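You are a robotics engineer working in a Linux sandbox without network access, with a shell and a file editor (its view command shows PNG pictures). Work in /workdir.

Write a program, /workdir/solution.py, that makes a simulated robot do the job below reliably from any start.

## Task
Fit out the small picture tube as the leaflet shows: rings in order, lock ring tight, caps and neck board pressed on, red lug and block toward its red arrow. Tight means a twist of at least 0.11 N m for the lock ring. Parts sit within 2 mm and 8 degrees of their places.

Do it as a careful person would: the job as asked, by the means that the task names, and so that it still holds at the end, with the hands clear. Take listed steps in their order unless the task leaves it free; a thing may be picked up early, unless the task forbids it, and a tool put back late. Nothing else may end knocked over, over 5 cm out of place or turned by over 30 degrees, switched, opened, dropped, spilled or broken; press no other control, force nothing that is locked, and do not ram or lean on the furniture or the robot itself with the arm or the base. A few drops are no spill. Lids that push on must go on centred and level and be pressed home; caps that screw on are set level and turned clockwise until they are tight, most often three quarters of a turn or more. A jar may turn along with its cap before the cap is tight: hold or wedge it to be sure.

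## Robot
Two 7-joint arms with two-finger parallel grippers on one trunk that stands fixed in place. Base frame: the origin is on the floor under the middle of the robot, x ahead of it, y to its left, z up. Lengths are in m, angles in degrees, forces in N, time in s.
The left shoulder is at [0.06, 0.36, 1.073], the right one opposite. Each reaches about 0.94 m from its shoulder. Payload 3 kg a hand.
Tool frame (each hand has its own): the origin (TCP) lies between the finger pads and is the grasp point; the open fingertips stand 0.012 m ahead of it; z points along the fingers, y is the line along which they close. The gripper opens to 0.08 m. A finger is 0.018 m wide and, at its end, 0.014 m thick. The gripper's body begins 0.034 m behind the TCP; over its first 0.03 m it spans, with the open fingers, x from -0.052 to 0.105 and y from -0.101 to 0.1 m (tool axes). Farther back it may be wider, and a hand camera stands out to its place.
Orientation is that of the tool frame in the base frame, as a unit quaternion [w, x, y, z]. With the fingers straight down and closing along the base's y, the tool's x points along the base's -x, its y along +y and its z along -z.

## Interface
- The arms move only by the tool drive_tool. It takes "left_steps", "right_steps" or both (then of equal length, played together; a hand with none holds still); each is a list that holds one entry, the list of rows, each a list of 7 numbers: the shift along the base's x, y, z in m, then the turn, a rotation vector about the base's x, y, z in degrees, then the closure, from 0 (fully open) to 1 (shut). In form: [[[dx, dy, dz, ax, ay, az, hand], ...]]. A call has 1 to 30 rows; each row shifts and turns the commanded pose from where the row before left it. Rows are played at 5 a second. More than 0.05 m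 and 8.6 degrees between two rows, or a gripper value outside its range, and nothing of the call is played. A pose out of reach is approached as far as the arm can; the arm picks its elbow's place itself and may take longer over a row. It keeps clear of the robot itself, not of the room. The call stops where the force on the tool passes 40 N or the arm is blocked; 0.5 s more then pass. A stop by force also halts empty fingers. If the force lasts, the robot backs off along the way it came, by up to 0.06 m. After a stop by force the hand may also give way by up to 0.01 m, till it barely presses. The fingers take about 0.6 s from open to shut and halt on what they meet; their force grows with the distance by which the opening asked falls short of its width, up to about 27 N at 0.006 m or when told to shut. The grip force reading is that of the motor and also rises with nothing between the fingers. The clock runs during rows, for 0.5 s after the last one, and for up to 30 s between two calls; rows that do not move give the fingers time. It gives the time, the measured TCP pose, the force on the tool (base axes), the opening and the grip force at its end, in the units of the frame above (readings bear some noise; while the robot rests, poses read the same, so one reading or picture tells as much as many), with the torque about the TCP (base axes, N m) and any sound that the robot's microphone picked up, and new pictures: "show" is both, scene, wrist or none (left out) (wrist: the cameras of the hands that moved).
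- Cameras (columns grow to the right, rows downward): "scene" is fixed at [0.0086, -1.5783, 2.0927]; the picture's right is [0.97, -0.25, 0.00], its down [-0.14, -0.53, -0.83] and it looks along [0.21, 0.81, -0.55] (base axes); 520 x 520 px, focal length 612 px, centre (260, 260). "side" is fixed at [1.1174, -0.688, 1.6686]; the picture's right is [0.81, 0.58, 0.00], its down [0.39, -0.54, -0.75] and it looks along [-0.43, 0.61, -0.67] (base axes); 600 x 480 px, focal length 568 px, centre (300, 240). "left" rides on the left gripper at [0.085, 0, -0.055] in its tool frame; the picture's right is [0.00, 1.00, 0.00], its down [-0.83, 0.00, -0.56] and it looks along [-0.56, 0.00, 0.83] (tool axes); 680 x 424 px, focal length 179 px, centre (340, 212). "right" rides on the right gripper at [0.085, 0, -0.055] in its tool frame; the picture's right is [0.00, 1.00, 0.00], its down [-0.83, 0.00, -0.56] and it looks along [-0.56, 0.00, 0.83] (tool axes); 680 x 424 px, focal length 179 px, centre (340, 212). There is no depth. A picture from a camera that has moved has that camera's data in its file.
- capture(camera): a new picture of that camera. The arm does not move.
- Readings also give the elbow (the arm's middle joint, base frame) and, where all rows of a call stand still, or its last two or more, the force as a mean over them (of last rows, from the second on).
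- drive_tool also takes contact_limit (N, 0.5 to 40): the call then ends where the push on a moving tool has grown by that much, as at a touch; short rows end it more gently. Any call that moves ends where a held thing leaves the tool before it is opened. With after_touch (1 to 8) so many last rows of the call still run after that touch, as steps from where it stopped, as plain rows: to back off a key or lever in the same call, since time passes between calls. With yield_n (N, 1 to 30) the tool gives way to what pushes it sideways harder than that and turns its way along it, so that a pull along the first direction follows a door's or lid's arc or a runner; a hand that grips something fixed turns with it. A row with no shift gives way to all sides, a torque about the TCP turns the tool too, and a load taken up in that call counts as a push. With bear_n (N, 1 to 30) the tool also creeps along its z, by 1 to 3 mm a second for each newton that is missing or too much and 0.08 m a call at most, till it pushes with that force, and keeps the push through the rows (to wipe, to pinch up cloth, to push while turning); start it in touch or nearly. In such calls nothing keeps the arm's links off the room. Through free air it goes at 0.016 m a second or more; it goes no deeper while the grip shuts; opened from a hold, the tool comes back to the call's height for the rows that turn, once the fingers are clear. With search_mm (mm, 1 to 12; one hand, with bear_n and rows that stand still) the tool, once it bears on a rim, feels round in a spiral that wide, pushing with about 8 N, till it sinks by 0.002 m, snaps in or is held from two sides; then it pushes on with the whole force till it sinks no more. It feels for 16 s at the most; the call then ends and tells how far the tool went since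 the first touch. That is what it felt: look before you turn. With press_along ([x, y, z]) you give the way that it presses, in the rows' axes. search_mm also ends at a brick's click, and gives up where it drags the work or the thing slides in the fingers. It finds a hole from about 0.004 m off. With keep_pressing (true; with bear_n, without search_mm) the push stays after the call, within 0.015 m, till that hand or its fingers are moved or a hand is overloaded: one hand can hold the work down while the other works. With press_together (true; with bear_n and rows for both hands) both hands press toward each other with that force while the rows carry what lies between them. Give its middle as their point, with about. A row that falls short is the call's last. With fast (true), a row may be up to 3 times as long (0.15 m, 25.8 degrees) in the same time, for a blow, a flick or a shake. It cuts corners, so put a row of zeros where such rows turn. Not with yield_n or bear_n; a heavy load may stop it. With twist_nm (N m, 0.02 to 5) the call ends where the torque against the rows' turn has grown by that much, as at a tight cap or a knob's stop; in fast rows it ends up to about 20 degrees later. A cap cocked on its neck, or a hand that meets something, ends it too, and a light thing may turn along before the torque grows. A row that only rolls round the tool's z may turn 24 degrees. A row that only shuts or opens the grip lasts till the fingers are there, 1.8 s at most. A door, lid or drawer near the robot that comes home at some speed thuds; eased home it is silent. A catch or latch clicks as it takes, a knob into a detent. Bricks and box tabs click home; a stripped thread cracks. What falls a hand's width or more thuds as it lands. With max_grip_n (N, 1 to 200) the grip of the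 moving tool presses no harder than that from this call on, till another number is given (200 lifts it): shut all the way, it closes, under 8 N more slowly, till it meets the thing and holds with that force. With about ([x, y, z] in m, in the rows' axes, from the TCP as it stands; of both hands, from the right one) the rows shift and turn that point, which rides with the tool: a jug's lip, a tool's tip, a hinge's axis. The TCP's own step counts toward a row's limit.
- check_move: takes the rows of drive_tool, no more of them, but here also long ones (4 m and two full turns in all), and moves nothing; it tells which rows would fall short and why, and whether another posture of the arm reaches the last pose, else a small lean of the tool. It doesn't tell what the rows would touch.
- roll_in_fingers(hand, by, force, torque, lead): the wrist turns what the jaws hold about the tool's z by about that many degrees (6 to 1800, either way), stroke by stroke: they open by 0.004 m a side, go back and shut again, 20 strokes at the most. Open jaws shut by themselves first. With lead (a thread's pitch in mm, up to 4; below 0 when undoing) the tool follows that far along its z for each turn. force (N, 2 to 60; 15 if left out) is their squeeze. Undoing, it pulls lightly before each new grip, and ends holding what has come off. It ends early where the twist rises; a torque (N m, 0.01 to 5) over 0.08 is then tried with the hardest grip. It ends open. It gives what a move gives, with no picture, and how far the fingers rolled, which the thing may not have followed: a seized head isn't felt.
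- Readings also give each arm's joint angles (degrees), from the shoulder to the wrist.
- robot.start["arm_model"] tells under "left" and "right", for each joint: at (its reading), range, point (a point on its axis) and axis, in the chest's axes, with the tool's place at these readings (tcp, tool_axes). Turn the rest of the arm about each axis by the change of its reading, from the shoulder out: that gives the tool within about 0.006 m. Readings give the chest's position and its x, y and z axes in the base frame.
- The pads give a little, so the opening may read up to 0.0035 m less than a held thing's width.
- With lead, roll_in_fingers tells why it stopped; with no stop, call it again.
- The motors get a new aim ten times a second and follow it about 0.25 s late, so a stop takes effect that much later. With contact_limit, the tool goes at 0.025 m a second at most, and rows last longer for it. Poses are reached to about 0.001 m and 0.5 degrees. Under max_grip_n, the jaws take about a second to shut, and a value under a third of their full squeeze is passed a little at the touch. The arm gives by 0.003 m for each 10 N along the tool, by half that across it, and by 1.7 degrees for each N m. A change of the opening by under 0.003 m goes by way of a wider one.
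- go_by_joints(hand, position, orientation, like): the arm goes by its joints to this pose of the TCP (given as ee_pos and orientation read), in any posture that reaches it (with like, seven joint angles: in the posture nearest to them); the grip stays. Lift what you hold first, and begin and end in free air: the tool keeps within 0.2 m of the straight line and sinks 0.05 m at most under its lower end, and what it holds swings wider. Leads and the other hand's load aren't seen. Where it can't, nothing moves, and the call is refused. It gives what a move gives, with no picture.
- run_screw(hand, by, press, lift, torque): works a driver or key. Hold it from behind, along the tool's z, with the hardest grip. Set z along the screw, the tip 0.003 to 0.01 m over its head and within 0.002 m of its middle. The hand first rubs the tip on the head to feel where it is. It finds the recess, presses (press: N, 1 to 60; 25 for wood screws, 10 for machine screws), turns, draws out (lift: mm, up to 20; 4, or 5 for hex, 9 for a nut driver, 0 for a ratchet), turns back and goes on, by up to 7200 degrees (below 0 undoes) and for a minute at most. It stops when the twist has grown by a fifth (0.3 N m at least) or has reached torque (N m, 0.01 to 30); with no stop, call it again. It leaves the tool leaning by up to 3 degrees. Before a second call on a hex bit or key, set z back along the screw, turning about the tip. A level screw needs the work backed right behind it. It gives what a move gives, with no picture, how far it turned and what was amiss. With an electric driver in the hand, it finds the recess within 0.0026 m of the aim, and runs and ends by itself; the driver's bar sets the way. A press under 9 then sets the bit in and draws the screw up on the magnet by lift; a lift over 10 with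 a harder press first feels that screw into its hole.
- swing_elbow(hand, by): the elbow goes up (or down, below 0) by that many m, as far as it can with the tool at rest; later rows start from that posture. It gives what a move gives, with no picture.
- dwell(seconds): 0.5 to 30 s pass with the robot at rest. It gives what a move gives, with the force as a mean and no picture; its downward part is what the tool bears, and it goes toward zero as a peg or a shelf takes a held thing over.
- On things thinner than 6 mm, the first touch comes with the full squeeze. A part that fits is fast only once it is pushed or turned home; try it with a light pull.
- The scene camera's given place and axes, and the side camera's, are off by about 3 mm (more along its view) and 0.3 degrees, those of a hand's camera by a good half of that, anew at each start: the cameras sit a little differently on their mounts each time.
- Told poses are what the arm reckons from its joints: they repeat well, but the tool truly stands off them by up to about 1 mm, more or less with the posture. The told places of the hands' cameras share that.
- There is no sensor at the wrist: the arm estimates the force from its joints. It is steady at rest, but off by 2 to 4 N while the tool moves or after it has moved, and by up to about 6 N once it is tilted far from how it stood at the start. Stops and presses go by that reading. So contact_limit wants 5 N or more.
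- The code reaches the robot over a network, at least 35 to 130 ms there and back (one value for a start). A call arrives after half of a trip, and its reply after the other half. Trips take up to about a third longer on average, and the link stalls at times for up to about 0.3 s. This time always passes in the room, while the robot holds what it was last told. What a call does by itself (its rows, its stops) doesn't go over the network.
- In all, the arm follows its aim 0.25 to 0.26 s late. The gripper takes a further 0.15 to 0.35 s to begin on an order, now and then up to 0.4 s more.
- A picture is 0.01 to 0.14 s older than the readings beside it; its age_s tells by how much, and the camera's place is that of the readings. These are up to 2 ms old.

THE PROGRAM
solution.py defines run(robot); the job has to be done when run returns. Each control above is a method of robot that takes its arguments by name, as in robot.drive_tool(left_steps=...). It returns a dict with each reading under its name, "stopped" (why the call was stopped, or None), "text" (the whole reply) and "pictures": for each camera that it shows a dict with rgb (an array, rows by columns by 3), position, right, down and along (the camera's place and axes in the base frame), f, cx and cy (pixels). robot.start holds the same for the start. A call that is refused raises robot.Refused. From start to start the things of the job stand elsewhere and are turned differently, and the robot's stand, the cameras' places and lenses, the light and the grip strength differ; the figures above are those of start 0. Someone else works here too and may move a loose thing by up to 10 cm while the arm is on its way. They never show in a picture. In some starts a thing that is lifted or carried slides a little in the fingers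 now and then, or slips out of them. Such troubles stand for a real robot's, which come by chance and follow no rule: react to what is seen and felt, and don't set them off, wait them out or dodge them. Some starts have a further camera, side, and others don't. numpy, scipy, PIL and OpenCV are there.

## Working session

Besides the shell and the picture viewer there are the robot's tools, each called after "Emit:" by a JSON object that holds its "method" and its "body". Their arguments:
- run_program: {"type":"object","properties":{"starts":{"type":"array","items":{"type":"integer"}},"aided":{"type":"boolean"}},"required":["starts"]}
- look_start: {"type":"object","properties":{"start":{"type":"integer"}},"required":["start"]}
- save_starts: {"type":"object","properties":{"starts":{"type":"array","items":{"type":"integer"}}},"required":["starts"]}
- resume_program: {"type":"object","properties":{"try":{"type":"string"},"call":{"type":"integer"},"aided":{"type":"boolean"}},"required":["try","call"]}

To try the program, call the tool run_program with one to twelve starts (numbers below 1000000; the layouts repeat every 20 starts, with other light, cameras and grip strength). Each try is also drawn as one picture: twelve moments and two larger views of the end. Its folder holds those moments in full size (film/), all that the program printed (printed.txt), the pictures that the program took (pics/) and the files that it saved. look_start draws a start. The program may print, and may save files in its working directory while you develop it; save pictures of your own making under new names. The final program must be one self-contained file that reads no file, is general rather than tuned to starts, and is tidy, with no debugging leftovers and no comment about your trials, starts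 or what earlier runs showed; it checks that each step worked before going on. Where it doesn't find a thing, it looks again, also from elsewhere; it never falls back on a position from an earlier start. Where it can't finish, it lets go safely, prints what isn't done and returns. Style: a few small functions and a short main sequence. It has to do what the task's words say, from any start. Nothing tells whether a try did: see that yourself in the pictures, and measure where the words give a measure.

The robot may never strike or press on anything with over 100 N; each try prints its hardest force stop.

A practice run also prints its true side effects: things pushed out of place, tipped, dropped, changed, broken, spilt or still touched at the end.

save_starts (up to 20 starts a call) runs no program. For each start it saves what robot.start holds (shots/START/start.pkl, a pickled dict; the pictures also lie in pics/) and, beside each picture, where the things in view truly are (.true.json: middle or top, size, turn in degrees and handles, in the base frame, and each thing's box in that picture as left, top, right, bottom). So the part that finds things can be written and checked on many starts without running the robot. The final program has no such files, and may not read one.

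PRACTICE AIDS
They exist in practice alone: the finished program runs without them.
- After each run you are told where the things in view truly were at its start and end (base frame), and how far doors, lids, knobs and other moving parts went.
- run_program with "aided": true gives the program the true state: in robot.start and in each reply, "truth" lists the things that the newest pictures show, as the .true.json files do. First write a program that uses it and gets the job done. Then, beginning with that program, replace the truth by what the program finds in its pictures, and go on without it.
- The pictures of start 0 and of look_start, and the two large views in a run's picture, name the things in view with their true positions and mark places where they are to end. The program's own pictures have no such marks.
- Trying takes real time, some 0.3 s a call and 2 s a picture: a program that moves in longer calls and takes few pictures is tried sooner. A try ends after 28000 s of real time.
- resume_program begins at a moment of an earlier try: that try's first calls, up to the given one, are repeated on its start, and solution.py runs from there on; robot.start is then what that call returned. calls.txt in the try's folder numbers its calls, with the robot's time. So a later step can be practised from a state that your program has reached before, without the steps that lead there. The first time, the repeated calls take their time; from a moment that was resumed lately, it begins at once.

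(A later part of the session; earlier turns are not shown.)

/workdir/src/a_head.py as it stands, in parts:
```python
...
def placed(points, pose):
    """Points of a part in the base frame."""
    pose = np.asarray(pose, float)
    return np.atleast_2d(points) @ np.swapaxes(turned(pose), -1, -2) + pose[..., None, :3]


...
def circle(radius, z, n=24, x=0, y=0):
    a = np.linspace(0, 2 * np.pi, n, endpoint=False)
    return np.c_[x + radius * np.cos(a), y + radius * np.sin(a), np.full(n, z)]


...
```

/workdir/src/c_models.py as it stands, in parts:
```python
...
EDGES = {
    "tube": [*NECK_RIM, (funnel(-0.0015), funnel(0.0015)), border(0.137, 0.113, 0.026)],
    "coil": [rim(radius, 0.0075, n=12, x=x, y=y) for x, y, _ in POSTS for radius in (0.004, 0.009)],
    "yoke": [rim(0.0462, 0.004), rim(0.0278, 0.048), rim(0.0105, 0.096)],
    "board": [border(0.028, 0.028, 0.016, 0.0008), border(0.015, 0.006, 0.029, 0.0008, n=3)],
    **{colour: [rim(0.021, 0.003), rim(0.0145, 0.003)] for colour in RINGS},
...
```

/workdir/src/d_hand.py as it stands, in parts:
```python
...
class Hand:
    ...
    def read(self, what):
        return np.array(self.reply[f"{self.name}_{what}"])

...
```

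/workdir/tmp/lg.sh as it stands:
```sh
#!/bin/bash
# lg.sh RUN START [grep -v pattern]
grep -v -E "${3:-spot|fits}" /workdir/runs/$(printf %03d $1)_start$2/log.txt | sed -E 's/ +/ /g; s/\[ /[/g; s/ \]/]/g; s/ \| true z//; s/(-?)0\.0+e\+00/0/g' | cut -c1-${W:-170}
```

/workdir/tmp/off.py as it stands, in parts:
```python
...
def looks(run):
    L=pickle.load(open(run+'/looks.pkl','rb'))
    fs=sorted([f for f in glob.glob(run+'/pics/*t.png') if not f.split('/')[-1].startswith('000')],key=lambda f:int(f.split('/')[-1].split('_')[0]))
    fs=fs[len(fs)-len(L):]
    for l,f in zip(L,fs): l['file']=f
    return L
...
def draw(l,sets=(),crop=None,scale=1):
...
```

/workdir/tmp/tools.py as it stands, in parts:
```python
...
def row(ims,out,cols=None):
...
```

Emit:
{"method": "run_program", "body": {"starts": [20,21,27,33,36,37], "aided": true}}

```text
start 20: the program ran to its end; ended at 712 s after 464 calls; force stops 0; side effects: none; picture: runs/022_start20/film.png
truly, at the start (base frame, m): small picture tube middle [0.768, 0.098, 1.031], turned 9.0 degrees; degaussing coil middle [0.721, 0.413, 0.92], turned -90.0 degrees; small yoke middle [0.719, 0.455, 0.955], turned -90.0 degrees; magnet ring middle [0.745, -0.197, 0.919], turned -7.0 degrees; magnet ring middle [0.811, -0.127, 0.919], turned 2.0 degrees; spacer ring middle [0.679, -0.267, 0.919], turned -88.0 degrees; magnet ring middle [0.675, -0.131, 0.919], turned -7.0 degrees; magnet ring middle [0.747, -0.265, 0.919], turned 2.0 degrees; spacer ring middle [0.813, -0.195, 0.919], turned -88.0 degrees; magnet ring middle [0.743, -0.129, 0.919], turned -7.0 degrees; magnet ring middle [0.677, -0.199, 0.919], turned 2.0 degrees; push-on cap middle [0.633, -0.428, 0.908], turned 24.0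 degrees; push-on cap middle [0.617, -0.088, 0.908], turned 73.0 degrees; push-on cap middle [0.598, -0.307, 0.908], turned 35.0 degrees; push-on cap middle [0.607, -0.388, 0.908], turned 90.0 degrees; lock ring middle [0.815, -0.263, 0.923], turned -88.0 degrees
truly, at the end (base frame, m): small picture tube middle [0.738, 0.096, 1.031], turned 10.0 degrees; degaussing coil middle [0.737, 0.096, 0.972], turned 10.0 degrees; small yoke middle [0.653, 0.101, 1.021], turned 57.0 degrees; magnet ring middle [0.745, -0.195, 0.919], turned -8.0 degrees; magnet ring middle [0.811, -0.127, 0.919], turned 2.0 degrees; spacer ring middle [0.679, -0.267, 0.919], turned -88.0 degrees; magnet ring middle [0.675, -0.131, 0.919], turned -7.0 degrees; magnet ring middle [0.747, -0.265, 0.919], turned 2.0 degrees; spacer ring middle [0.813, -0.195, 0.919], turned -88.0 degrees; magnet ring middle [0.743, -0.129, 0.919], turned -7.0 degrees; magnet ring middle [0.677, -0.199, 0.919], turned 2.0 degrees; push-on cap middle [0.605, 0.168, 0.977], turned 56.0 degrees; push-on cap middle [0.839, 0.21, 0.977], turned 83.0 degrees; push-on cap middle [0.638, -0.019, 0.977], turned 90.0 degrees; push-on cap middle [0.872, 0.023, 0.977], turned -171.0 degrees; lock ring middle [0.815, -0.263, 0.923], turned -88.0 degrees
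Trouble with a purple ring: the neck isn't where it was.
Trouble with a purple ring: the neck isn't where it was.
Trouble with a purple ring: the neck isn't where it was.
Trouble with a purple ring: the neck isn't where it was.
Trouble with a purple ring: the neck isn't where it was.
Not done: a purple ring, a purple ring, a grey ring, a green ring, a green ring, a grey ring, a blue ring, a blue ring, a black ring, tightening the lock ring, turning the lug to the arrow, the neck board.

start 21: the program ran to its end; ended at 218 s after 123 calls; force stops 0; side effects: pt cap0 is still touched; pt tube is still touched; picture: runs/022_start21/film.png
truly, at the start (base frame, m): small picture tube middle [0.778, 0.219, 1.031], turned 3.0 degrees; degaussing coil middle [0.729, 0.566, 0.92], turned -92.0 degrees; small yoke middle [0.729, 0.608, 0.955], turned -92.0 degrees; magnet ring middle [0.751, -0.041, 0.919], turned -11.0 degrees; magnet ring middle [0.822, 0.025, 0.919], turned -2.0 degrees; spacer ring middle [0.681, -0.106, 0.919], turned -92.0 degrees; magnet ring middle [0.686, 0.029, 0.919], turned -11.0 degrees; magnet ring middle [0.749, -0.109, 0.919], turned -2.0 degrees; spacer ring middle [0.819, -0.043, 0.919], turned -92.0 degrees; magnet ring middle [0.754, 0.027, 0.919], turned -11.0 degrees; magnet ring middle [0.683, -0.038, 0.919], turned -2.0 degrees; push-on cap middle [0.598, -0.021, 0.908], turned -30.0 degrees; push-on cap middle [0.748, -0.284, 0.908], turned 98.0 degrees; push-on cap middle [0.625, -0.159, 0.908], turned 99.0 degrees; push-on cap middle [0.83, -0.271, 0.908], turned 120.0 degrees; lock ring middle [0.817, -0.111, 0.923], turned -92.0 degrees
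truly, at the end (base frame, m): small picture tube middle [0.75, 0.217, 1.031], turned 3.0 degrees; degaussing coil middle [0.749, 0.217, 0.972], turned -177.0 degrees; small yoke middle [0.729, 0.608, 0.955], turned -92.0 degrees; magnet ring middle [0.751, -0.041, 0.919], turned -11.0 degrees; magnet ring middle [0.822, 0.025, 0.919], turned -2.0 degrees; spacer ring middle [0.681, -0.106, 0.919], turned -92.0 degrees; magnet ring middle [0.686, 0.029, 0.919], turned -11.0 degrees; magnet ring middle [0.749, -0.109, 0.919], turned -2.0 degrees; spacer ring middle [0.819, -0.043, 0.919], turned -92.0 degrees; magnet ring middle [0.754, 0.027, 0.919], turned -11.0 degrees; magnet ring middle [0.683, -0.038, 0.919], turned -2.0 degrees; push-on cap middle [0.863, 0.318, 0.985], turned -12.0 degrees; push-on cap middle [0.748, -0.284, 0.908], turned 98.0 degrees; push-on cap middle [0.625, -0.159, 0.908], turned 99.0 degrees; push-on cap middle [0.636, 0.116, 0.977], turned -146.0 degrees; lock ring middle [0.817, -0.111, 0.923], turned -92.0 degrees
Trouble with a cap: the arm touched something.
Trouble with a cap: the arm touched something.
Trouble with a cap: the arm touched something.
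Trouble with a cap: the arm touched something.
Trouble with a cap: the arm touched something.
The hands may not be clear: the arm touched something.
Not done: a cap, a cap, a cap, the yoke, a purple ring, a purple ring, a grey ring, a green ring, a green ring, a grey ring, a blue ring, a blue ring, a black ring, tightening the lock ring, turning the lug to the arrow, the neck board.

start 27: the program ran to its end; ended at 1447 s after 876 calls; force stops 0; side effects: none; picture: runs/022_start27/film.png
truly, at the start (base frame, m): small picture tube middle [0.687, 0.253, 1.031], turned 174.0 degrees; degaussing coil middle [0.624, 0.631, 0.92], turned -96.0 degrees; small yoke middle [0.627, 0.673, 0.955], turned -96.0 degrees; magnet ring middle [0.63, -0.003, 0.919], turned -9.0 degrees; magnet ring middle [0.698, 0.065, 0.919], turned 0.0 degrees; spacer ring middle [0.562, -0.071, 0.919], turned -90.0 degrees; magnet ring middle [0.562, 0.065, 0.919], turned -9.0 degrees; magnet ring middle [0.63, -0.071, 0.919], turned 0.0 degrees; spacer ring middle [0.698, -0.003, 0.919], turned -90.0 degrees; magnet ring middle [0.63, 0.065, 0.919], turned -9.0 degrees; magnet ring middle [0.562, -0.003, 0.919], turned 0.0 degrees; push-on cap middle [0.502, -0.149, 0.908], turned -153.0 degrees; push-on cap middle [0.754, -0.013, 0.908], turned -93.0 degrees; push-on cap middle [0.665, -0.182, 0.908], turned -54.0 degrees; push-on cap middle [0.752, -0.177, 0.908], turned 45.0 degrees; lock ring middle [0.698, -0.071, 0.923], turned -90.0 degrees
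truly, at the end (base frame, m): small picture tube middle [0.687, 0.253, 1.031], turned 174.0 degrees; degaussing coil middle [0.688, 0.253, 0.972], turned 173.0 degrees; small yoke middle [0.688, 0.258, 1.069], turned 174.0 degrees; magnet ring middle [0.688, 0.253, 1.081], turned -36.0 degrees; magnet ring middle [0.687, 0.253, 1.084], turned -36.0 degrees; spacer ring middle [0.687, 0.253, 1.087], turned -94.0 degrees; magnet ring middle [0.688, 0.253, 1.09], turned -37.0 degrees; magnet ring middle [0.688, 0.253, 1.093], turned 29.0 degrees; spacer ring middle [0.687, 0.253, 1.096], turned -128.0 degrees; magnet ring middle [0.687, 0.253, 1.102], turned -25.0 degrees; magnet ring middle [0.687, 0.253, 1.099], turned 21.0 degrees; push-on cap middle [0.58, 0.36, 0.977], turned -114.0 degrees; push-on cap middle [0.816, 0.334, 0.977], turned -33.0 degrees; push-on cap middle [0.559, 0.172, 0.977], turned 64.0 degrees; push-on cap middle [0.795, 0.145, 0.977], turned 158.0 degrees; lock ring middle [0.688, 0.253, 1.109], turned -93.0 degrees
All done.

start 33: the program ran to its end; ended at 1542 s after 1010 calls; force stops 0; side effects: none; picture: runs/022_start33/film.png
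truly, at the start (base frame, m): small picture tube middle [0.571, 0.164, 1.031], turned -87.0 degrees; degaussing coil middle [0.565, 0.525, 0.92], turned -87.0 degrees; small yoke middle [0.562, 0.567, 0.955], turned -87.0 degrees; magnet ring middle [0.58, -0.103, 0.919], turned -9.0 degrees; magnet ring middle [0.648, -0.035, 0.919], turned 0.0 degrees; spacer ring middle [0.512, -0.171, 0.919], turned -90.0 degrees; magnet ring middle [0.512, -0.035, 0.919], turned -9.0 degrees; magnet ring middle [0.58, -0.171, 0.919], turned 0.0 degrees; spacer ring middle [0.648, -0.103, 0.919], turned -90.0 degrees; magnet ring middle [0.58, -0.035, 0.919], turned -9.0 degrees; magnet ring middle [0.512, -0.103, 0.919], turned 0.0 degrees; push-on cap middle [0.438, -0.234, 0.908], turned 147.0 degrees; push-on cap middle [0.458, -0.121, 0.908], turned -156.0 degrees; push-on cap middle [0.708, -0.18, 0.908], turned 95.0 degrees; push-on cap middle [0.705, -0.271, 0.908], turned 110.0 degrees; lock ring middle [0.648, -0.171, 0.923], turned -90.0 degrees
truly, at the end (base frame, m): small picture tube middle [0.571, 0.164, 1.031], turned -87.0 degrees; degaussing coil middle [0.572, 0.165, 0.972], turned -87.0 degrees; small yoke middle [0.566, 0.164, 1.069], turned -88.0 degrees; magnet ring middle [0.571, 0.165, 1.084], turned 168.0 degrees; magnet ring middle [0.571, 0.164, 1.081], turned -106.0 degrees; spacer ring middle [0.571, 0.165, 1.087], turned -49.0 degrees; magnet ring middle [0.572, 0.164, 1.09], turned -44.0 degrees; magnet ring middle [0.571, 0.165, 1.093], turned 57.0 degrees; spacer ring middle [0.571, 0.164, 1.096], turned -131.0 degrees; magnet ring middle [0.571, 0.164, 1.102], turned -44.0 degrees; magnet ring middle [0.571, 0.164, 1.099], turned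 24.0 degrees; push-on cap middle [0.661, 0.288, 0.977], turned 59.0 degrees; push-on cap middle [0.672, 0.05, 0.977], turned -41.0 degrees; push-on cap middle [0.471, 0.279, 0.977], turned -139.0 degrees; push-on cap middle [0.482, 0.041, 0.977], turned -83.0 degrees; lock ring middle [0.571, 0.164, 1.109], turned -61.0 degrees
Trouble with a cap: the fingers came down on something.
Trouble with a cap: the fingers came down on something.
Trouble with a cap: the fingers came down on something.
Trouble with a cap: the fingers came down on something.
All done.

start 36: the program ran to its end; ended at 1348 s after 840 calls; force stops 0; side effects: none; picture: runs/022_start36/film.png
truly, at the start (base frame, m): small picture tube middle [0.766, 0.13, 1.031], turned -83.0 degrees; degaussing coil middle [0.731, 0.473, 0.92], turned -90.0 degrees; small yoke middle [0.73, 0.515, 0.955], turned -90.0 degrees; magnet ring middle [0.73, -0.153, 0.919], turned -9.0 degrees; magnet ring middle [0.798, -0.085, 0.919], turned 0.0 degrees; spacer ring middle [0.662, -0.221, 0.919], turned -90.0 degrees; magnet ring middle [0.662, -0.085, 0.919], turned -9.0 degrees; magnet ring middle [0.73, -0.221, 0.919], turned 0.0 degrees; spacer ring middle [0.798, -0.153, 0.919], turned -90.0 degrees; magnet ring middle [0.73, -0.085, 0.919], turned -9.0 degrees; magnet ring middle [0.662, -0.153, 0.919], turned 0.0 degrees; push-on cap middle [0.815, -0.383, 0.908], turned -29.0 degrees; push-on cap middle [0.762, -0.364, 0.908], turned 163.0 degrees; push-on cap middle [0.706, -0.374, 0.908], turned -60.0 degrees; push-on cap middle [0.733, -0.331, 0.908], turned -15.0 degrees; lock ring middle [0.798, -0.221, 0.923], turned -90.0 degrees
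truly, at the end (base frame, m): small picture tube middle [0.772, 0.126, 1.031], turned -85.0 degrees; degaussing coil middle [0.772, 0.125, 0.972], turned -85.0 degrees; small yoke middle [0.767, 0.126, 1.069], turned -86.0 degrees; magnet ring middle [0.772, 0.126, 1.081], turned 26.0 degrees; magnet ring middle [0.772, 0.126, 1.084], turned -12.0 degrees; spacer ring middle [0.773, 0.126, 1.087], turned -47.0 degrees; magnet ring middle [0.772, 0.126, 1.09], turned -42.0 degrees; magnet ring middle [0.772, 0.126, 1.093], turned 27.0 degrees; spacer ring middle [0.772, 0.126, 1.096], turned -51.0 degrees; magnet ring middle [0.772, 0.126, 1.102], turned -10.0 degrees; magnet ring middle [0.772, 0.126, 1.099], turned 27.0 degrees; push-on cap middle [0.688, -0.001, 0.977], turned 52.0 degrees; push-on cap middle [0.666, 0.236, 0.977], turned -146.0 degrees; push-on cap middle [0.877, 0.016, 0.977], turned 72.0 degrees; push-on cap middle [0.856, 0.253, 0.977], turned 43.0 degrees; lock ring middle [0.772, 0.126, 1.109], turned -80.0 degrees
Trouble with a blue ring: the fingers came down on something.
All done.

start 37: the program ran to its end; ended at 1781 s after 1105 calls; force stops 0; side effects: water bottle tipped; water bottle was pushed out of place; picture: runs/022_start37/film.png
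truly, at the start (base frame, m): small picture tube middle [0.678, 0.24, 1.031], turned -180.0 degrees; degaussing coil middle [0.624, 0.52, 0.92], turned -85.0 degrees; small yoke middle [0.619, 0.562, 0.955], turned -85.0 degrees; magnet ring middle [0.636, -0.047, 0.919], turned -11.0 degrees; magnet ring middle [0.706, 0.018, 0.919], turned -2.0 degrees; spacer ring middle [0.566, -0.113, 0.919], turned -92.0 degrees; magnet ring middle [0.57, 0.023, 0.919], turned -11.0 degrees; magnet ring middle [0.634, -0.115, 0.919], turned -2.0 degrees; spacer ring middle [0.704, -0.05, 0.919], turned -92.0 degrees; magnet ring middle [0.638, 0.021, 0.919], turned -11.0 degrees; magnet ring middle [0.568, -0.045, 0.919], turned -2.0 degrees; push-on cap middle [0.499, -0.076, 0.908], turned -41.0 degrees; push-on cap middle [0.633, -0.162, 0.916], turned -125.0 degrees; push-on cap middle [0.602, -0.223, 0.908], turned 3.0 degrees; push-on cap middle [0.71, -0.226, 0.908], turned 178.0 degrees; lock ring middle [0.702, -0.118, 0.923], turned -92.0 degrees
truly, at the end (base frame, m): small picture tube middle [0.678, 0.238, 1.031], turned -180.0 degrees; degaussing coil middle [0.678, 0.238, 0.972], turned 0.0 degrees; small yoke middle [0.619, 0.562, 0.955], turned -85.0 degrees; magnet ring middle [0.636, -0.047, 0.919], turned -11.0 degrees; magnet ring middle [0.706, 0.018, 0.919], turned -2.0 degrees; spacer ring middle [0.566, -0.113, 0.919], turned -92.0 degrees; magnet ring middle [0.57, 0.023, 0.919], turned -11.0 degrees; magnet ring middle [0.634, -0.115, 0.919], turned -2.0 degrees; spacer ring middle [0.704, -0.05, 0.919], turned -92.0 degrees; magnet ring middle [0.638, 0.021, 0.919], turned -11.0 degrees; magnet ring middle [0.568, -0.045, 0.919], turned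 -2.0 degrees; push-on cap middle [0.797, 0.144, 0.977], turned 48.0 degrees; push-on cap middle [0.796, 0.334, 0.977], turned -44.0 degrees; push-on cap middle [0.558, 0.333, 0.977], turned 123.0 degrees; push-on cap middle [0.751, -0.313, 0.908], turned -170.0 degrees; lock ring middle [0.702, -0.118, 0.923], turned -92.0 degrees
Trouble with a cap: the cap didn't snap on.
Trouble with a cap: the part doesn't stay where it was seen.
Trouble with a cap: the part doesn't stay where it was seen.
Trouble with a cap: the fingers came down on something.
Trouble with a cap: the part doesn't stay where it was seen.
Trouble with a cap: the fingers came down on something.
Trouble with a cap: the part doesn't stay where it was seen.
Trouble with a cap: no hand gets at the part safely.
Not done: a cap, the yoke, a purple ring, a purple ring, a grey ring, a green ring, a green ring, a grey ring, a blue ring, a blue ring, a black ring, tightening the lock ring, turning the lug to the arrow, the neck board.
```

```bash
cd /workdir; W=220 tmp/lg.sh 22 20 'spot|fits' | awk '/===== the yoke/{f=1} f' | head -24; echo; W=260 tmp/lg.sh 22 21 'spot|fits' | tail -32
```

```text
[185 305] ===== the yoke
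[185 305] way yoke None left 0.8 [0.724 0.4568 0.988 210. -45.] [0.7371 0.0938 1.102 219.2188 -45.]
[196 322] fine yoke [0.7242 0.4537 0.908 -89.7188 0.] 0.63 err [4.2 -1.3] yaw 0 z 0.955 tilt 0
[196 322] way yoke None left 0.8 [0.7242 0.4537 0.988 75.2812 -45.] [0.7371 0.0938 1.102 174.2188 -45.]
[205 338] fine yoke [0.7242 0.454 0.908 -85.2188 0.] 0.55 err [4.2 -1.] yaw 5 z 0.955 tilt 0
[210 344] took [0.0001 -0.0003 -0.0005 0.0877 -0.0039] 0.0269
[218 359] inhand [0.9757 -5.2238 28.6] tilt 0 yaw -2 0.0265
[218 359] neck [0.0007 0.0014] 0.76 tube [0.7378 0.0953 0.9 9.2188 0.] 0.47 err [-0.2 -0.7] yaw -1 z 1.031 tilt 0
[222 364] >> l stopped in row 9 (left hand): touch [0.738 0.0944 1.2219 -185.7192 -45.1156] [-1.9 -0.3 -2.4]
[223 372] >> l the left tool went since the first touch: [-0.0103, -0.001, -0.0343]|stopped in row 10 (left hand): it sank and bears again, or is held from two sides [0.7274 0.0934 1.1876 -185.7543 -41.1402] [-4.1 -0.7 -
[224 374] >> l stopped in row 3 (left hand): touch [0.7268 0.0936 1.1868 -185.7574 -41.2473] [-4.1 -0.8 -3.2]
[225 377] >> l the left tool went since the first touch: [-0.0081, 0.0006, -0.0094]|stopped in row 10 (left hand): it sank and bears again, or is held from two sides [0.7188 0.0942 1.1776 -185.7718 -41.1631] [-4.2 -0.5 -
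[226 379] >> l stopped in row 3 (left hand): touch [0.7178 0.094 1.1731 -185.7718 -41.1631] [-5.2 -1.2 -2.3]
[227 388] >> l the left tool went since the first touch: [-0.0073, 0.0009, -0.0722] [0.7104 0.0941 1.0938 -186.3285 -32.8782] [-2. -0.8 0.2]
[227 388] yoke down [-0.0274 -0.0012 -0.0082 -0.5472 12.1218] [-2. -0.8 0.2]
[229 390] ===== a purple ring
[229 390] way purple None right 0.8 [0.8063 -0.1263 0.9269 150. -40.] [0.7343 0.0947 1.1119 189.2188 -40.]
[240 405] fine purple [0.8109 -0.1277 0.918 0. 0.] 0.41 err [-0.1 -0.7] yaw -2 z 0.919 tilt 0
[244 411] took [0.0004 -0.0004 -0.0002 0.4244 0.1813] 0.0397
[251 419] inhand [1.0484 -0.7983 2.4139] tilt 0 yaw 33 0.0397
[251 419] ring in hand [-0.0006 -0.0003 -0.] 0.32
[251 419] neck [-0.012 -0.0032] 0.05 tube [0.7259 0.0921 0.9 9.2188 0.] 0.18 err [-12.1 -3.9] yaw -1 z 1.031 tilt 0
[251 419] TROUBLE a purple ring the neck isn't where it was
[251 419] ===== a purple ring

[62 109] way cap None right 0.4 [0.8288 -0.2708 0.9191 120. -44.] [0.6287 0.1166 0.9871 212.5312 -44.]
[73 136] top 1.0363017
[73 136] fine cap [0.8297 -0.2713 0.9 0. 0.] 0.62 err [-0.2 -0.3] yaw 60 z 0.908 tilt 0
[77 142] took [-0.0007 0.0003 0.0001 -0.1049 -0.1176] 0.0149
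[84 152] inhand [-0.2672 0.2121 8.444] tilt 0 yaw 0 0.0149
[84 152] pin [-0.0003 -0.0001] 0.36
[88 156] >> r stopped in row 4 (right hand): touch [0.6289 0.1159 0.9884 212.763 -44.0702] [-1.3 0.3 0.4]
[88 156] down [0.0005 -0.0006 0.0013 0.2317 -0.0702] [-1.3 0.3 0.4]
[89 163] >> r the right tool went since the first touch: [0.0007, 0.001, -0.001]|heard: snap|stopped in row 10 (right hand): it sank and bears again, or is held from two sides [0.6298 0.117 0.9871 211.8758 -44.5377] [0.5 -1.4 0.1]
[89 163] pressed True [0.0014 0.0005 -0. -0.6554 -0.5377] [0.5 -1.4 0.1]
[91 165] ===== a cap
[91 165] way cap None left 0.5 [0.596 -0.02 0.9196 165. -37.] [0.8584 0.3189 0.9876 182.5312 -37.]
[102 191] top 0.98720735
[102 191] fine cap [0.5983 -0.0201 0.9 0. 0.] 0.72 err [0.3 0.9] yaw 30 z 0.908 tilt 0
[107 198] took [-0.0002 -0.0007 0.0006 0.149 0.0801] 0.0149
[114 208] inhand [0.5589 1.1061 7.9927] tilt 2 yaw -14 0.0149
[114 208] pin [-0.0003 -0.0008] 0.33
[118 213] >> l the left forearm leant on something, up to 12 N|stopped in row 4 (left hand): touch [0.8595 0.318 0.9943 -178.0498 -37.2002] [7.4 5.4 -4.9]
[118 213] TROUBLE a cap the arm touched something
[118 213] ===== a cap
[119 214] >> l the left forearm leant on something, up to 17 N [0.8595 0.3181 0.9953 -177.9142 -36.9773] [8.3 6.2 -3.2]
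[119 214] TROUBLE a cap the arm touched something
[119 214] ===== a cap
[120 215] >> l the left forearm leant on something, up to 13 N [0.8594 0.3182 0.9956 -177.7326 -36.9743] [8.2 4.6 -2.5]
[120 215] TROUBLE a cap the arm touched something
[120 215] ===== a cap
[121 216] >> l the left forearm leant on something, up to 11 N [0.8594 0.3183 0.9957 -177.7326 -36.9743] [8.3 4.1 -2.1]
[121 216] TROUBLE a cap the arm touched something
[121 216] ===== a cap
[122 217] >> l the left forearm leant on something, up to 11 N [0.8593 0.3183 0.9961 -177.7781 -36.9765] [7.8 4. -2.]
[122 217] TROUBLE a cap the arm touched something
[123 218] >> l the left forearm leant on something, up to 10 N [0.8593 0.3184 0.9962 -177.7781 -36.9765] [7.4 3.8 -1.8]
```

```bash
cd /workdir; W=200 tmp/lg.sh 22 37 'spot|fits|inhand|top |tube tube|BY J' | awk '/===== a cap/{f=1} f' | head -90
```

```text
[61 100] ===== a cap
[61 100] way cap None left 0.4 [0.4973 -0.0755 0.9199 150. -30.] [0.7982 0.1432 0.9879 240.375 -30.]
[69 122] fine cap [0.4991 -0.0764 0.9 0. 0.] 0.69 err [0.1 -0.4] yaw 41 z 0.908 tilt 0
[74 129] took [0.0006 -0.0002 -0.0001 -0.066 0.0567] 0.0151
[81 139] pin [0.0006 0.0003] 0.37
[85 144] >> l stopped in row 4 (left hand): touch [0.7984 0.1437 0.9926 -119.587 -30.0127] [-2.2 -1. 0.]
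[85 144] down [-0.0003 0.0002 0.0047 0.038 -0.0127] [-2.2 -1. 0.]
[86 152] >> l the left tool went since the first touch: [-0.0026, -0.001, -0.005]|heard: snap|stopped in row 10 (left hand): it sank and bears again, or is held from two sides [0.7958 0.1426 0.984 -11
[86 152] pressed True [-0.0029 -0.0009 -0.0039 0.5955 -0.7642] [0.4 0.2 2.7]
[88 154] ===== a cap
[88 154] way cap None right 1.0 [0.7095 -0.2261 0.9199 120. -30.] [0.5584 0.332 0.9879 225.375 -30.]
[99 176] fine cap [0.7094 -0.2242 0.9 85.7812 90.] 0.03 err [-41.6 88.8] yaw 76 z 0.908 tilt 90
[104 183] way cap None right 1.3 [0.6336 -0.163 0.9202 120. -15.] [0.5612 0.1436 0.9882 210.375 -15.]
[110 196] fine cap [0.6332 -0.1632 0.908 0. 0.] 0.71 err [0.2 -1.2] yaw -55 z 0.916 tilt 0
[115 203] took [-0.0007 0.0001 -0.0002 0.2401 0.0804] 0.0149
[122 214] pin [0.0043 0.0024] 0.33
[124 216] >> r stopped in row 3 (right hand): touch [0.566 0.1459 0.9997 210.2698 -14.918] [0.3 1.3 2.]
[124 216] down [0.0005 -0.0001 0.0115 -0.1052 0.082] [0.3 1.3 2.]
[125 222] >> r the right tool went since the first touch: [0.0049, 0.006, -0.0196]|stopped in row 10 (right hand): it sank and bears again, or is held from two sides [0.5707 0.1519 0.9798 210.6847 -14
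[125 222] pressed False [0.0052 0.0059 -0.0084 0.3097 0.4136] [2.2 1.5 0.5]
[128 224] pin [0.001 0.0008] 0.33
[132 229] >> r stopped in row 4 (right hand): touch [0.5669 0.1471 0.9914 210.555 -15.2238] [0.6 -0.5 1.2]
[132 229] down [0.0004 0.0003 0.0032 0.18 -0.2238] [0.6 -0.5 1.2]
[133 234] >> r the right tool went since the first touch: [0.0021, 0.0032, -0.0114]|stopped in row 10 (right hand): it sank and bears again, or is held from two sides [0.5692 0.1503 0.9797 211.6055 -1
[133 234] pressed False [0.0027 0.0035 -0.0085 1.2305 0.4223] [0.2 0. 2.3]
[133 234] TROUBLE a cap the cap didn't snap on
[133 234] ===== a cap
[154 266] way cap None right 0.3 [0.6332 -0.163 0.9282 90. -15.] [0.5591 0.1444 0.9882 209.9375 -15.]
[165 290] fine cap [0.6308 -0.1607 0.908 -75.4688 90.] 0.65 err [-0.2 1.3] yaw -88 z 0.918 tilt 134
[171 297] mouth [np.float32(1.0471765), np.float32(1.2062049)]
[171 297] way cap cap to move right 0.6 [0.6306 -0.1599 0.9252 104.5312 -20.] [0.5624 -0.1746 0.9252 480. -20.]
[177 306] fine cap [0.6307 -0.1618 0.908 -70.7812 90.] 0.61 err [-0.3 0.2] yaw -84 z 0.918 tilt 134
[182 313] took [-0.0006 0.0002 -0.0005 0.0033 0.1522] 0.0151
[192 326] way cap None left 0.4 [0.5609 -0.1742 0.9279 510. -30.] [0.5578 0.3329 0.9879 224.9375 -30.]
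[203 350] fine cap [0.5636 -0.1736 0.908 -85.7812 90.] 0.44 err [0.6 1.4] yaw 72 z 0.918 tilt 134
[209 357] mouth [np.float32(1.0830171), np.float32(1.0403116)]
[209 357] way cap cap to move left 0.5 [0.5635 -0.1716 0.925 634.2188 0.] [0.5642 -0.1767 0.925 495. 0.]
[215 365] fine cap [0.5622 -0.1743 0.908 -78.2812 90.] 0.31 err [-0.8 0.7] yaw 80 z 0.918 tilt 134
[223 381] way cap None left 1.3 [0.5661 -0.177 0.9202 150. -15.] [0.5593 0.3344 0.9882 194.9375 -15.]
[234 406] fine cap [0.5635 -0.1738 0.908 -90. 90.] 0.40 err [0.5 1.2] yaw 68 z 0.918 tilt 134
[243 423] mouth [np.float32(1.0835624), np.float32(0.85454714)]
[243 423] way cap cap to move left 0.4 [0.5635 -0.1718 0.925 270. 0.] [0.5646 -0.1743 0.925 210. 0.]
[251 439] fine cap [0.5621 -0.1773 0.908 -36.5625 90.] 0.45 err [-0.9 -2.3] yaw -59 z 0.918 tilt 134
[259 455] mouth [np.float32(0.8571785), np.float32(0.66323686)]
[259 455] way cap cap to tip right 0.7 [0.5587 -0.1747 0.9241 503.4375 -45.] [0.5587 -0.1747 0.9241 503.4375 -45.]
[270 472] fine cap [0.5622 -0.1745 0.908 -72.1875 90.] 0.57 err [-0.8 0.5] yaw 86 z 0.918 tilt 134
[276 478] mouth [np.float32(1.0699614), np.float32(1.2355176)]
[276 478] way cap cap to tip left 1.6 [0.5608 -0.1701 0.9238 287.8125 20.] [0.5608 -0.1701 0.9238 287.8125 20.]
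[287 498] fine cap [0.5638 -0.1765 0.908 -97.5 90.] 0.45 err [0.8 -1.5] yaw 60 z 0.918 tilt 134
[295 513] mouth [np.float32(0.9191876), np.float32(0.9581225)]
[295 513] TROUBLE a cap the part doesn't stay where it was seen
[295 513] ===== a cap
[305 529] way cap cap to move right 0.7 [0.5639 -0.1756 0.9252 442.5 -20.] [0.5624 -0.1746 0.9252 480. -20.]
[316 545] fine cap [0.5624 -0.1743 0.908 -76.875 90.] 0.68 err [-0.6 0.7] yaw 81 z 0.918 tilt 134
[322 552] mouth [np.float32(1.0427295), np.float32(1.0643811)]
[322 552] way cap cap to move left 1.1 [0.561 -0.1684 0.925 283.125 0.] [0.6176 -0.1805 0.925 30. 0.]
[333 573] fine cap [0.5625 -0.1733 0.908 -90. 90.] 0.29 err [-0.5 1.7] yaw 68 z 0.918 tilt 134
[341 588] way cap None left 1.4 [0.5658 -0.1752 0.92 285. 0.] [0.5573 0.3346 0.988 337.5938 0.]
[352 613] fine cap [0.5621 -0.1726 0.908 -85.7812 90.] 0.32 err [-0.9 2.4] yaw 72 z 0.918 tilt 134
[360 627] way cap None left 1.4 [0.5664 -0.1779 0.9202 165. -15.] [0.5592 0.3338 0.9882 307.5938 -15.]
[371 651] fine cap [0.5614 -0.1747 0.908 -47.3438 90.] 0.60 err [-1.6 0.3] yaw -69 z 0.918 tilt 134
[377 657] mouth [np.float32(0.88460743), np.float32(1.1535622)]
[377 657] way cap cap to tip right 1.7 [0.5583 -0.1713 0.9238 -47.3438 20.] [0.5583 -0.1713 0.9238 -47.3438 20.]
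[388 678] fine cap [0.5624 -0.1794 0.9 -30. 90.] 0.08 err [-0.6 -4.4] yaw -52 z 0.918 tilt 134
[394 690] way cap None left 0.9 [0.6033 -0.224 0.9202 150. -15.] [0.5592 0.3338 0.9882 307.5938 -15.]
[405 712] fine cap [0.6012 -0.2212 0.9 -87.6562 90.] 0.63 err [-0.8 1.8] yaw 89 z 0.908 tilt 87
[414 728] mouth [np.float32(0.7768687), np.float32(0.32894936)]
[414 728] TROUBLE a cap the part doesn't stay where it was seen
[414 728] ===== a cap
[427 752] way cap cap to move right 5.4 [0.6013 -0.2244 0.9172 92.3438 -20.] [0.6197 -0.1767 0.9252 345. -20.]
[438 768] fine cap [0.6014 -0.2217 0.9 -88.5938 90.] 0.68 err [-0.6 1.3] yaw 88 z 0.908 tilt 87
[443 775] took [0.0001 0.0006 -0.0004 0.0072 -0.0291] 0.0148
[452 790] way cap None left 1.1 [0.6226 -0.1776 0.9282 555. -15.] [0.7972 0.3345 0.9882 427.4375 -15.]
[463 816] fine cap [0.6221 -0.1779 0.908 -14.5312 90.] 0.59 err [0.1 -0.9] yaw 88 z 0.916 tilt 87
[469 822] mouth [np.float32(0.5086209), np.float32(0.72884905)]
[469 822] way cap cap to move left 0.7 [0.6202 -0.1774 0.925 345.4688 0.] [0.6208 -0.1781 0.925 15. 0.]
[477 836] fine cap [0.6222 -0.178 0.908 -15. 90.] 0.68 err [0.2 -1.] yaw 88 z 0.916 tilt 87
[482 843] took [-0. -0.0003 0. 0.0527 0.3261] 0.0151
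[492 857] way cap None right 0.4 [0.6244 -0.1748 0.9276 60. -37.] [0.556 0.1434 0.9876 202.4375 -37.]
[503 884] fine cap [0.6218 -0.1772 0.908 14.5312 90.] 0.64 err [-0.2 -0.2] yaw -89 z 0.916 tilt 90
[511 895] mouth [np.float32(0.5287283), np.float32(0.76969475)]
[511 895] way cap cap to tip left 1.8 [0.6177 -0.1782 0.9241 194.5312 -45.] [0.6177 -0.1782 0.9241 194.5312 -45.]
[523 917] fine cap [0.6223 -0.1762 0.908 15.4688 90.] 0.61 err [0.3 0.8] yaw -89 z 0.916 tilt 90
[528 923] took [-0.0005 0.0004 -0.0002 0.0912 0.0779] 0.0148
[538 939] way cap None right 0.5 [0.6805 -0.1775 0.9276 495. -37.] [0.5566 0.3326 0.9876 217.4375 -37.]
[549 964] fine cap [0.6823 -0.1758 0.908 0. 0.] 0.62 err [0.3 -0.8] yaw -41 z 0.916 tilt 0
[554 971] took [0.0006 0.0001 -0.0002 0.0233 -0.2292] 0.0151
[561 983] pin [0.0013 -0.0009] 0.36
[565 987] >> r stopped in row 4 (right hand): touch [0.5573 0.3323 0.9888 217.3143 -36.9724] [-2.9 2.3 3.1]
[565 987] down [-0.0007 0.0006 0.0012 -0.1232 0.0276] [-2.9 2.3 3.1]
```

```bash
cd /workdir; W=200 tmp/lg.sh 22 37 'spot|fits|inhand|top |BY J|pin |down|took' | awk -F'[][ ]' '$2>=566' | head -70; W=200 tmp/lg.sh 22 37 'fits|top |BY J' | awk -F'[][ ]' '$2>=28 && $2<=34 || $2>=88 && $2<=126'
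```

```text
[566 993] >> r the right tool went since the first touch: [-0.0009, -0.0008, -0.0013]|heard: snap|stopped in row 10 (right hand): it sank and bears again, or is held from two sides [0.5565 0.3313 0.98
[566 993] pressed True [-0.0015 -0.0004 -0.0003 0.1756 -0.8633] [-2.1 2.6 1.7]
[568 996] ===== a cap
[568 996] way cap None left 1.8 [0.5665 -0.1769 0.9202 150. -15.] [0.7972 0.3345 0.9882 419.9375 -15.]
[579 1020] fine cap [0.5613 -0.1745 0.908 -39.8438 90.] 0.58 err [-1.7 0.5] yaw -62 z 0.918 tilt 134
[585 1026] mouth [np.float32(0.8697564), np.float32(1.1623554)]
[585 1026] way cap cap to tip right 0.3 [0.5581 -0.1718 0.9241 140.1562 -45.] [0.5581 -0.1718 0.9241 140.1562 -45.]
[596 1043] fine cap [0.5625 -0.1746 0.908 -75. 90.] 0.57 err [-0.5 0.4] yaw 83 z 0.918 tilt 134
[604 1054] mouth [np.float32(1.0881845), np.float32(1.1318079)]
[604 1054] way cap cap to move right 0.1 [0.5622 -0.1738 0.9252 105. -20.] [0.5622 -0.1747 0.9252 495. -20.]
[610 1061] fine cap [0.5624 -0.1753 0.908 -81.0938 90.] 0.57 err [-0.6 -0.3] yaw 77 z 0.918 tilt 134
[623 1080] way cap None left 0.8 [0.5627 -0.1753 0.9282 510. -15.] [0.7972 0.3345 0.9882 419.9375 -15.]
[634 1099] fine cap [0.5621 -0.174 0.908 -50.625 90.] 0.61 err [-0.9 -0.] yaw 73 z 0.918 tilt 134
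[640 1104] mouth [np.float32(0.8814587), np.float32(1.0621305)]
[640 1104] way cap cap to tip right 0.2 [0.5595 -0.1707 0.9241 489.375 -45.] [0.5595 -0.1707 0.9241 489.375 -45.]
[653 1129] fine cap [0.5633 -0.1737 0.908 -76.875 90.] 0.56 err [0.3 0.3] yaw 47 z 0.918 tilt 134
[661 1139] mouth [np.float32(1.0824502), np.float32(1.0924144)]
[661 1139] way cap cap to move right 0.1 [0.5631 -0.1729 0.9252 463.125 -20.] [0.5622 -0.1747 0.9252 495. -20.]
[667 1146] fine cap [0.5632 -0.1749 0.908 0. 0.] 0.63 err [0.2 -0.9] yaw -56 z 0.918 tilt 134
[667 1146] way cap None left 0.8 [0.5631 -0.1748 0.9282 508. -15.] [0.7972 0.3345 0.9882 419.9375 -15.]
[678 1167] fine cap [0.5622 -0.1738 0.908 -53.4375 90.] 0.62 err [-0.8 0.2] yaw 71 z 0.918 tilt 134
[684 1173] mouth [np.float32(0.9117058), np.float32(1.2269402)]
[684 1173] way cap cap to tip right 0.2 [0.5597 -0.1704 0.9241 486.5625 -45.] [0.5597 -0.1704 0.9241 486.5625 -45.]
[695 1190] fine cap [0.563 -0.1737 0.908 -77.8125 90.] 0.57 err [-0. 0.3] yaw 46 z 0.918 tilt 134
[703 1200] mouth [np.float32(1.0844493), np.float32(1.1958075)]
[703 1200] way cap cap to move right 0.1 [0.5628 -0.1729 0.9252 462.1875 -20.] [0.5622 -0.1747 0.9252 495. -20.]
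[709 1208] fine cap [0.5622 -0.174 0.908 -83.4375 90.] 0.54 err [-0.8 -0.] yaw 41 z 0.918 tilt 134
[724 1228] way cap None left 0.8 [0.5627 -0.1753 0.9282 510. -15.] [0.7972 0.3345 0.9882 419.9375 -15.]
[735 1249] fine cap [0.5559 -0.1673 0.908 -42.6562 90.] 0.67 err [-1.1 0.7] yaw 87 z 0.916 tilt 90
[741 1255] mouth [np.float32(0.54678553), np.float32(0.44380865)]
[741 1255] way cap cap to move right 0.2 [0.5552 -0.1668 0.9252 497.3438 -20.] [0.5636 -0.1749 0.9252 30. -20.]
[752 1275] fine cap [0.5562 -0.1681 0.908 -38.4375 90.] 0.69 err [-0.8 -0.1] yaw -88 z 0.916 tilt 90
[764 1296] way cap None left 0.8 [0.5627 -0.1753 0.9282 150. -15.] [0.7972 0.3345 0.9882 419.9375 -15.]
[775 1316] fine cap [0.5634 -0.1759 0.908 29.0625 90.] 0.65 err [0.4 0.1] yaw 88 z 0.916 tilt 90
[781 1322] mouth [np.float32(0.56619686), np.float32(0.8863908)]
[781 1322] way cap cap to tip left 0.7 [0.5597 -0.1779 0.9241 209.0625 -45.] [0.5597 -0.1779 0.9241 209.0625 -45.]
[787 1329] fine cap [0.5635 -0.1754 0.908 34.2188 90.] 0.65 err [0.5 0.6] yaw -87 z 0.916 tilt 90
[802 1350] way cap None left 0.8 [0.5627 -0.1753 0.9282 510. -15.] [0.7972 0.3345 0.9882 419.9375 -15.]
[808 1360] fine cap [0.5688 -0.1728 0.908 0. 0.] 0.65 err [0.8 -0.8] yaw -49 z 0.916 tilt 0
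[824 1385] >> l stopped in row 4 (left hand): touch [0.7969 0.3337 0.9967 60.1504 -15.1917] [-2.3 -1.2 -0.5]
[825 1393] >> l the left tool went since the first touch: [-0.0013, -0.0003, -0.0014]|heard: snap|stopped in row 10 (left hand): it sank and bears again, or is held from two sides [0.7954 0.3334 0.987
[825 1393] pressed True [-0.0017 -0.0003 -0.0008 -0.0663 0.4733] [1.4 -1.8 1.8]
[827 1395] ===== a cap
[827 1395] way cap None right 4.5 [0.7497 -0.3096 0.9191 105. -44.] [0.5554 0.1425 0.9871 209.9375 -44.]
[838 1414] fine cap [0.7506 -0.3131 0.9 -82.0312 90.] 0.59 err [-0.4 -0.1] yaw 88 z 0.908 tilt 90
[846 1424] mouth [np.float32(0.37667823), np.float32(0.47837496)]
[846 1424] way cap cap to move right 4.7 [0.7501 -0.3095 0.9164 97.9688 -40.] [0.5603 -0.1728 0.9244 495. -40.]
[852 1432] fine cap [0.7503 -0.3131 0.9 -82.0312 90.] 0.66 err [-0.7 -0.1] yaw 88 z 0.908 tilt 90
[856 1436] >> r stopped in row 3 (right hand): touch [0.7498 -0.3089 0.9413 97.7962 -40.2178] [1.6 0.1 1.9]
[857 1438] >> r stopped in row 5 (right hand): touch [0.7504 -0.3089 0.927 97.4531 -40.1241] [2.5 0.2 2.2]
[857 1438] ===== a cap
[870 1462] tube tube [0.6779 0.2384 0.9 180.3125 0.] 0.42 err [-0.1 0.4] yaw 0 z 1.031 tilt 0
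[870 1462] way cap cap to move right 4.8 [0.7493 -0.3056 0.9164 97.9688 -40.] [0.559 -0.1687 0.9244 480. -40.]
[883 1481] way cap None right 4.9 [0.7516 -0.31 0.9191 90. -44.] [0.5553 0.1422 0.9871 187.8125 -44.]
[891 1492] fine cap [0.7501 -0.3133 0.9 -81.5625 90.] 0.48 err [-0.9 -0.3] yaw 88 z 0.908 tilt 90
[897 1498] mouth [np.float32(0.39279655), np.float32(0.35576633)]
[897 1498] way cap cap to move right 5.2 [0.7496 -0.3097 0.9164 98.4375 -40.] [0.6263 -0.1766 0.9244 15. -40.]
[905 1510] way cap None right 4.9 [0.7515 -0.3112 0.9196 90. -37.] [0.5564 0.1415 0.9876 202.8125 -37.]
[913 1520] fine cap [0.7508 -0.3127 0.9 -79.2188 90.] 0.52 err [-0.2 0.3] yaw -89 z 0.908 tilt 90
[919 1526] mouth [np.float32(0.38469544), np.float32(0.40929613)]
[919 1526] way cap cap to move right 5.3 [0.7494 -0.3052 0.9164 100.7812 -40.] [0.6301 -0.1756 0.9244 375. -40.]
[929 1544] way cap None right 4.9 [0.7509 -0.3096 0.9191 90. -44.] [0.5561 0.1403 0.9871 217.8125 -44.]
[937 1555] fine cap [0.7502 -0.3127 0.9 -79.2188 90.] 0.55 err [-0.8 0.3] yaw -89 z 0.908 tilt 90
[943 1562] mouth [np.float32(0.41725656), np.float32(0.28432912)]
[943 1562] TROUBLE a cap the part doesn't stay where it was seen
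[943 1562] ===== a cap
[953 1578] tube tube [0.6778 0.2386 0.9 180.375 0.] 0.42 err [-0.2 0.6] yaw 0 z 1.031 tilt 0
[953 1578] way cap cap to move right 5.0 [0.7488 -0.3052 0.9164 100.7812 -40.] [0.5702 -0.1734 0.9244 15. -40.]
[966 1597] way cap None right 4.8 [0.7488 -0.3102 0.9191 105. -44.] [0.5566 0.1399 0.9871 225.375 -44.]
[976 1612] way cap None right 4.8 [0.7508 -0.3116 0.9196 90. -37.] [0.5563 0.1424 0.9876 187.875 -37.]
[30 44] spot yoke [0.6249 0.5629 0.908 0. 0.] 0.63 err [5.9 0.9] yaw 85 z 0.955 tilt 0
[30 44] spot coil [0.6244 0.5206 0.908 -85.25 0.] 0.72 err [0.4 0.6] yaw -0 z 0.920 tilt 0
[30 44] spot board [0.629 0.4609 0.908 -86.25 0.] 0.65 
[30 44] tray [0.6376 -0.048 0.903 -2.1108 0.]
[30 44] ===== the coil
[30 44] way coil None left 1.3 [0.6146 0.6392 0.93 -85.25 10.] [0.5593 0.2391 0.982 360.4375 10.]
[33 51] spot coil [0.623 0.5212 0.908 -85.125 0.] 0.74 err [-1. 1.2] yaw -0 z 0.920 tilt 0
[88 154] ===== a cap
[88 154] way cap None right 1.0 [0.7095 -0.2261 0.9199 120. -30.] [0.5584 0.332 0.9879 225.375 -30.]
[96 174] spot cap [0.7057 -0.23 0.9 0. 0.] 0.95 err [-4.3 -4.] yaw 2 z 0.908 tilt 87
[99 176] fine cap [0.7094 -0.2242 0.9 85.7812 90.] 0.03 err [-41.6 88.8] yaw 76 z 0.908 tilt 90
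[104 183] spot cap [0.7508 -0.3136 0.9 0. 0.] 0.93 err [-0.2 -0.6] yaw -10 z 0.908 tilt 90
[104 183] way cap None right 1.3 [0.6336 -0.163 0.9202 120. -15.] [0.5612 0.1436 0.9882 210.375 -15.]
[107 194] spot cap [0.632 -0.1665 0.9 0. 0.] 0.83 err [-1. -4.5] yaw -55 z 0.916 tilt 0
[110 196] fine cap [0.6332 -0.1632 0.908 0. 0.] 0.71 err [0.2 -1.2] yaw -55 z 0.916 tilt 0
[115 203] took [-0.0007 0.0001 -0.0002 0.2401 0.0804] 0.0149
[122 214] inhand [0.1242 -0.2231 8.945] tilt 1 yaw -65 0.0149
[122 214] pin [0.0043 0.0024] 0.33
[124 216] >> r stopped in row 3 (right hand): touch [0.566 0.1459 0.9997 210.2698 -14.918] [0.3 1.3 2.]
[124 216] down [0.0005 -0.0001 0.0115 -0.1052 0.082] [0.3 1.3 2.]
[125 222] >> r the right tool went since the first touch: [0.0049, 0.006, -0.0196]|stopped in row 10 (right hand): it sank and bears again, or is held from two sides [0.5707 0.1519 0.9798 210.6847 -14
[125 222] pressed False [0.0052 0.0059 -0.0084 0.3097 0.4136] [2.2 1.5 0.5]
```

```bash
cd /workdir; cat > tmp/a1.py <<'E'
exec(open('/workdir/tmp/off.py').read())
def at(L,c): return min(L,key=lambda l:abs(l['call']-c))
L=looks('runs/022_start20'); ims=[]
print([l['call'] for l in L if 185<l['call']<230])
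for c,p in ((193,(0.7242,0.4537,0.908,-89.7,0)),(196,(0.7242,0.4537,0.908,-89.7,0)),(202,(0.7242,0.454,0.908,-85,0)),(205,(0.7242,0.454,0.908,-85,0))):
    ims.append(draw(at(L,c),[placed(np.vstack([a for a,b in EDGES['yoke']]),np.array(p))],((0.72,0.455,0.96),75),3))
ims.append(draw(at(L,218),[],(190,60,490,360),1.5))
L=looks('runs/022_start37')
for c in (96,99): ims.append(draw(at(L,c),[],((0.71,-0.226,0.908),75),3))
ims.append(draw(at(L,122),[placed(circle(0.009,0),np.array([0.5655,0.146,0.9675,0,0]))],((0.56,0.144,0.975),75),3))
row(ims,'tmp/o.png',4)
E
python3 tmp/a1.py
```

```text
[193, 196, 202, 205, 218]
```

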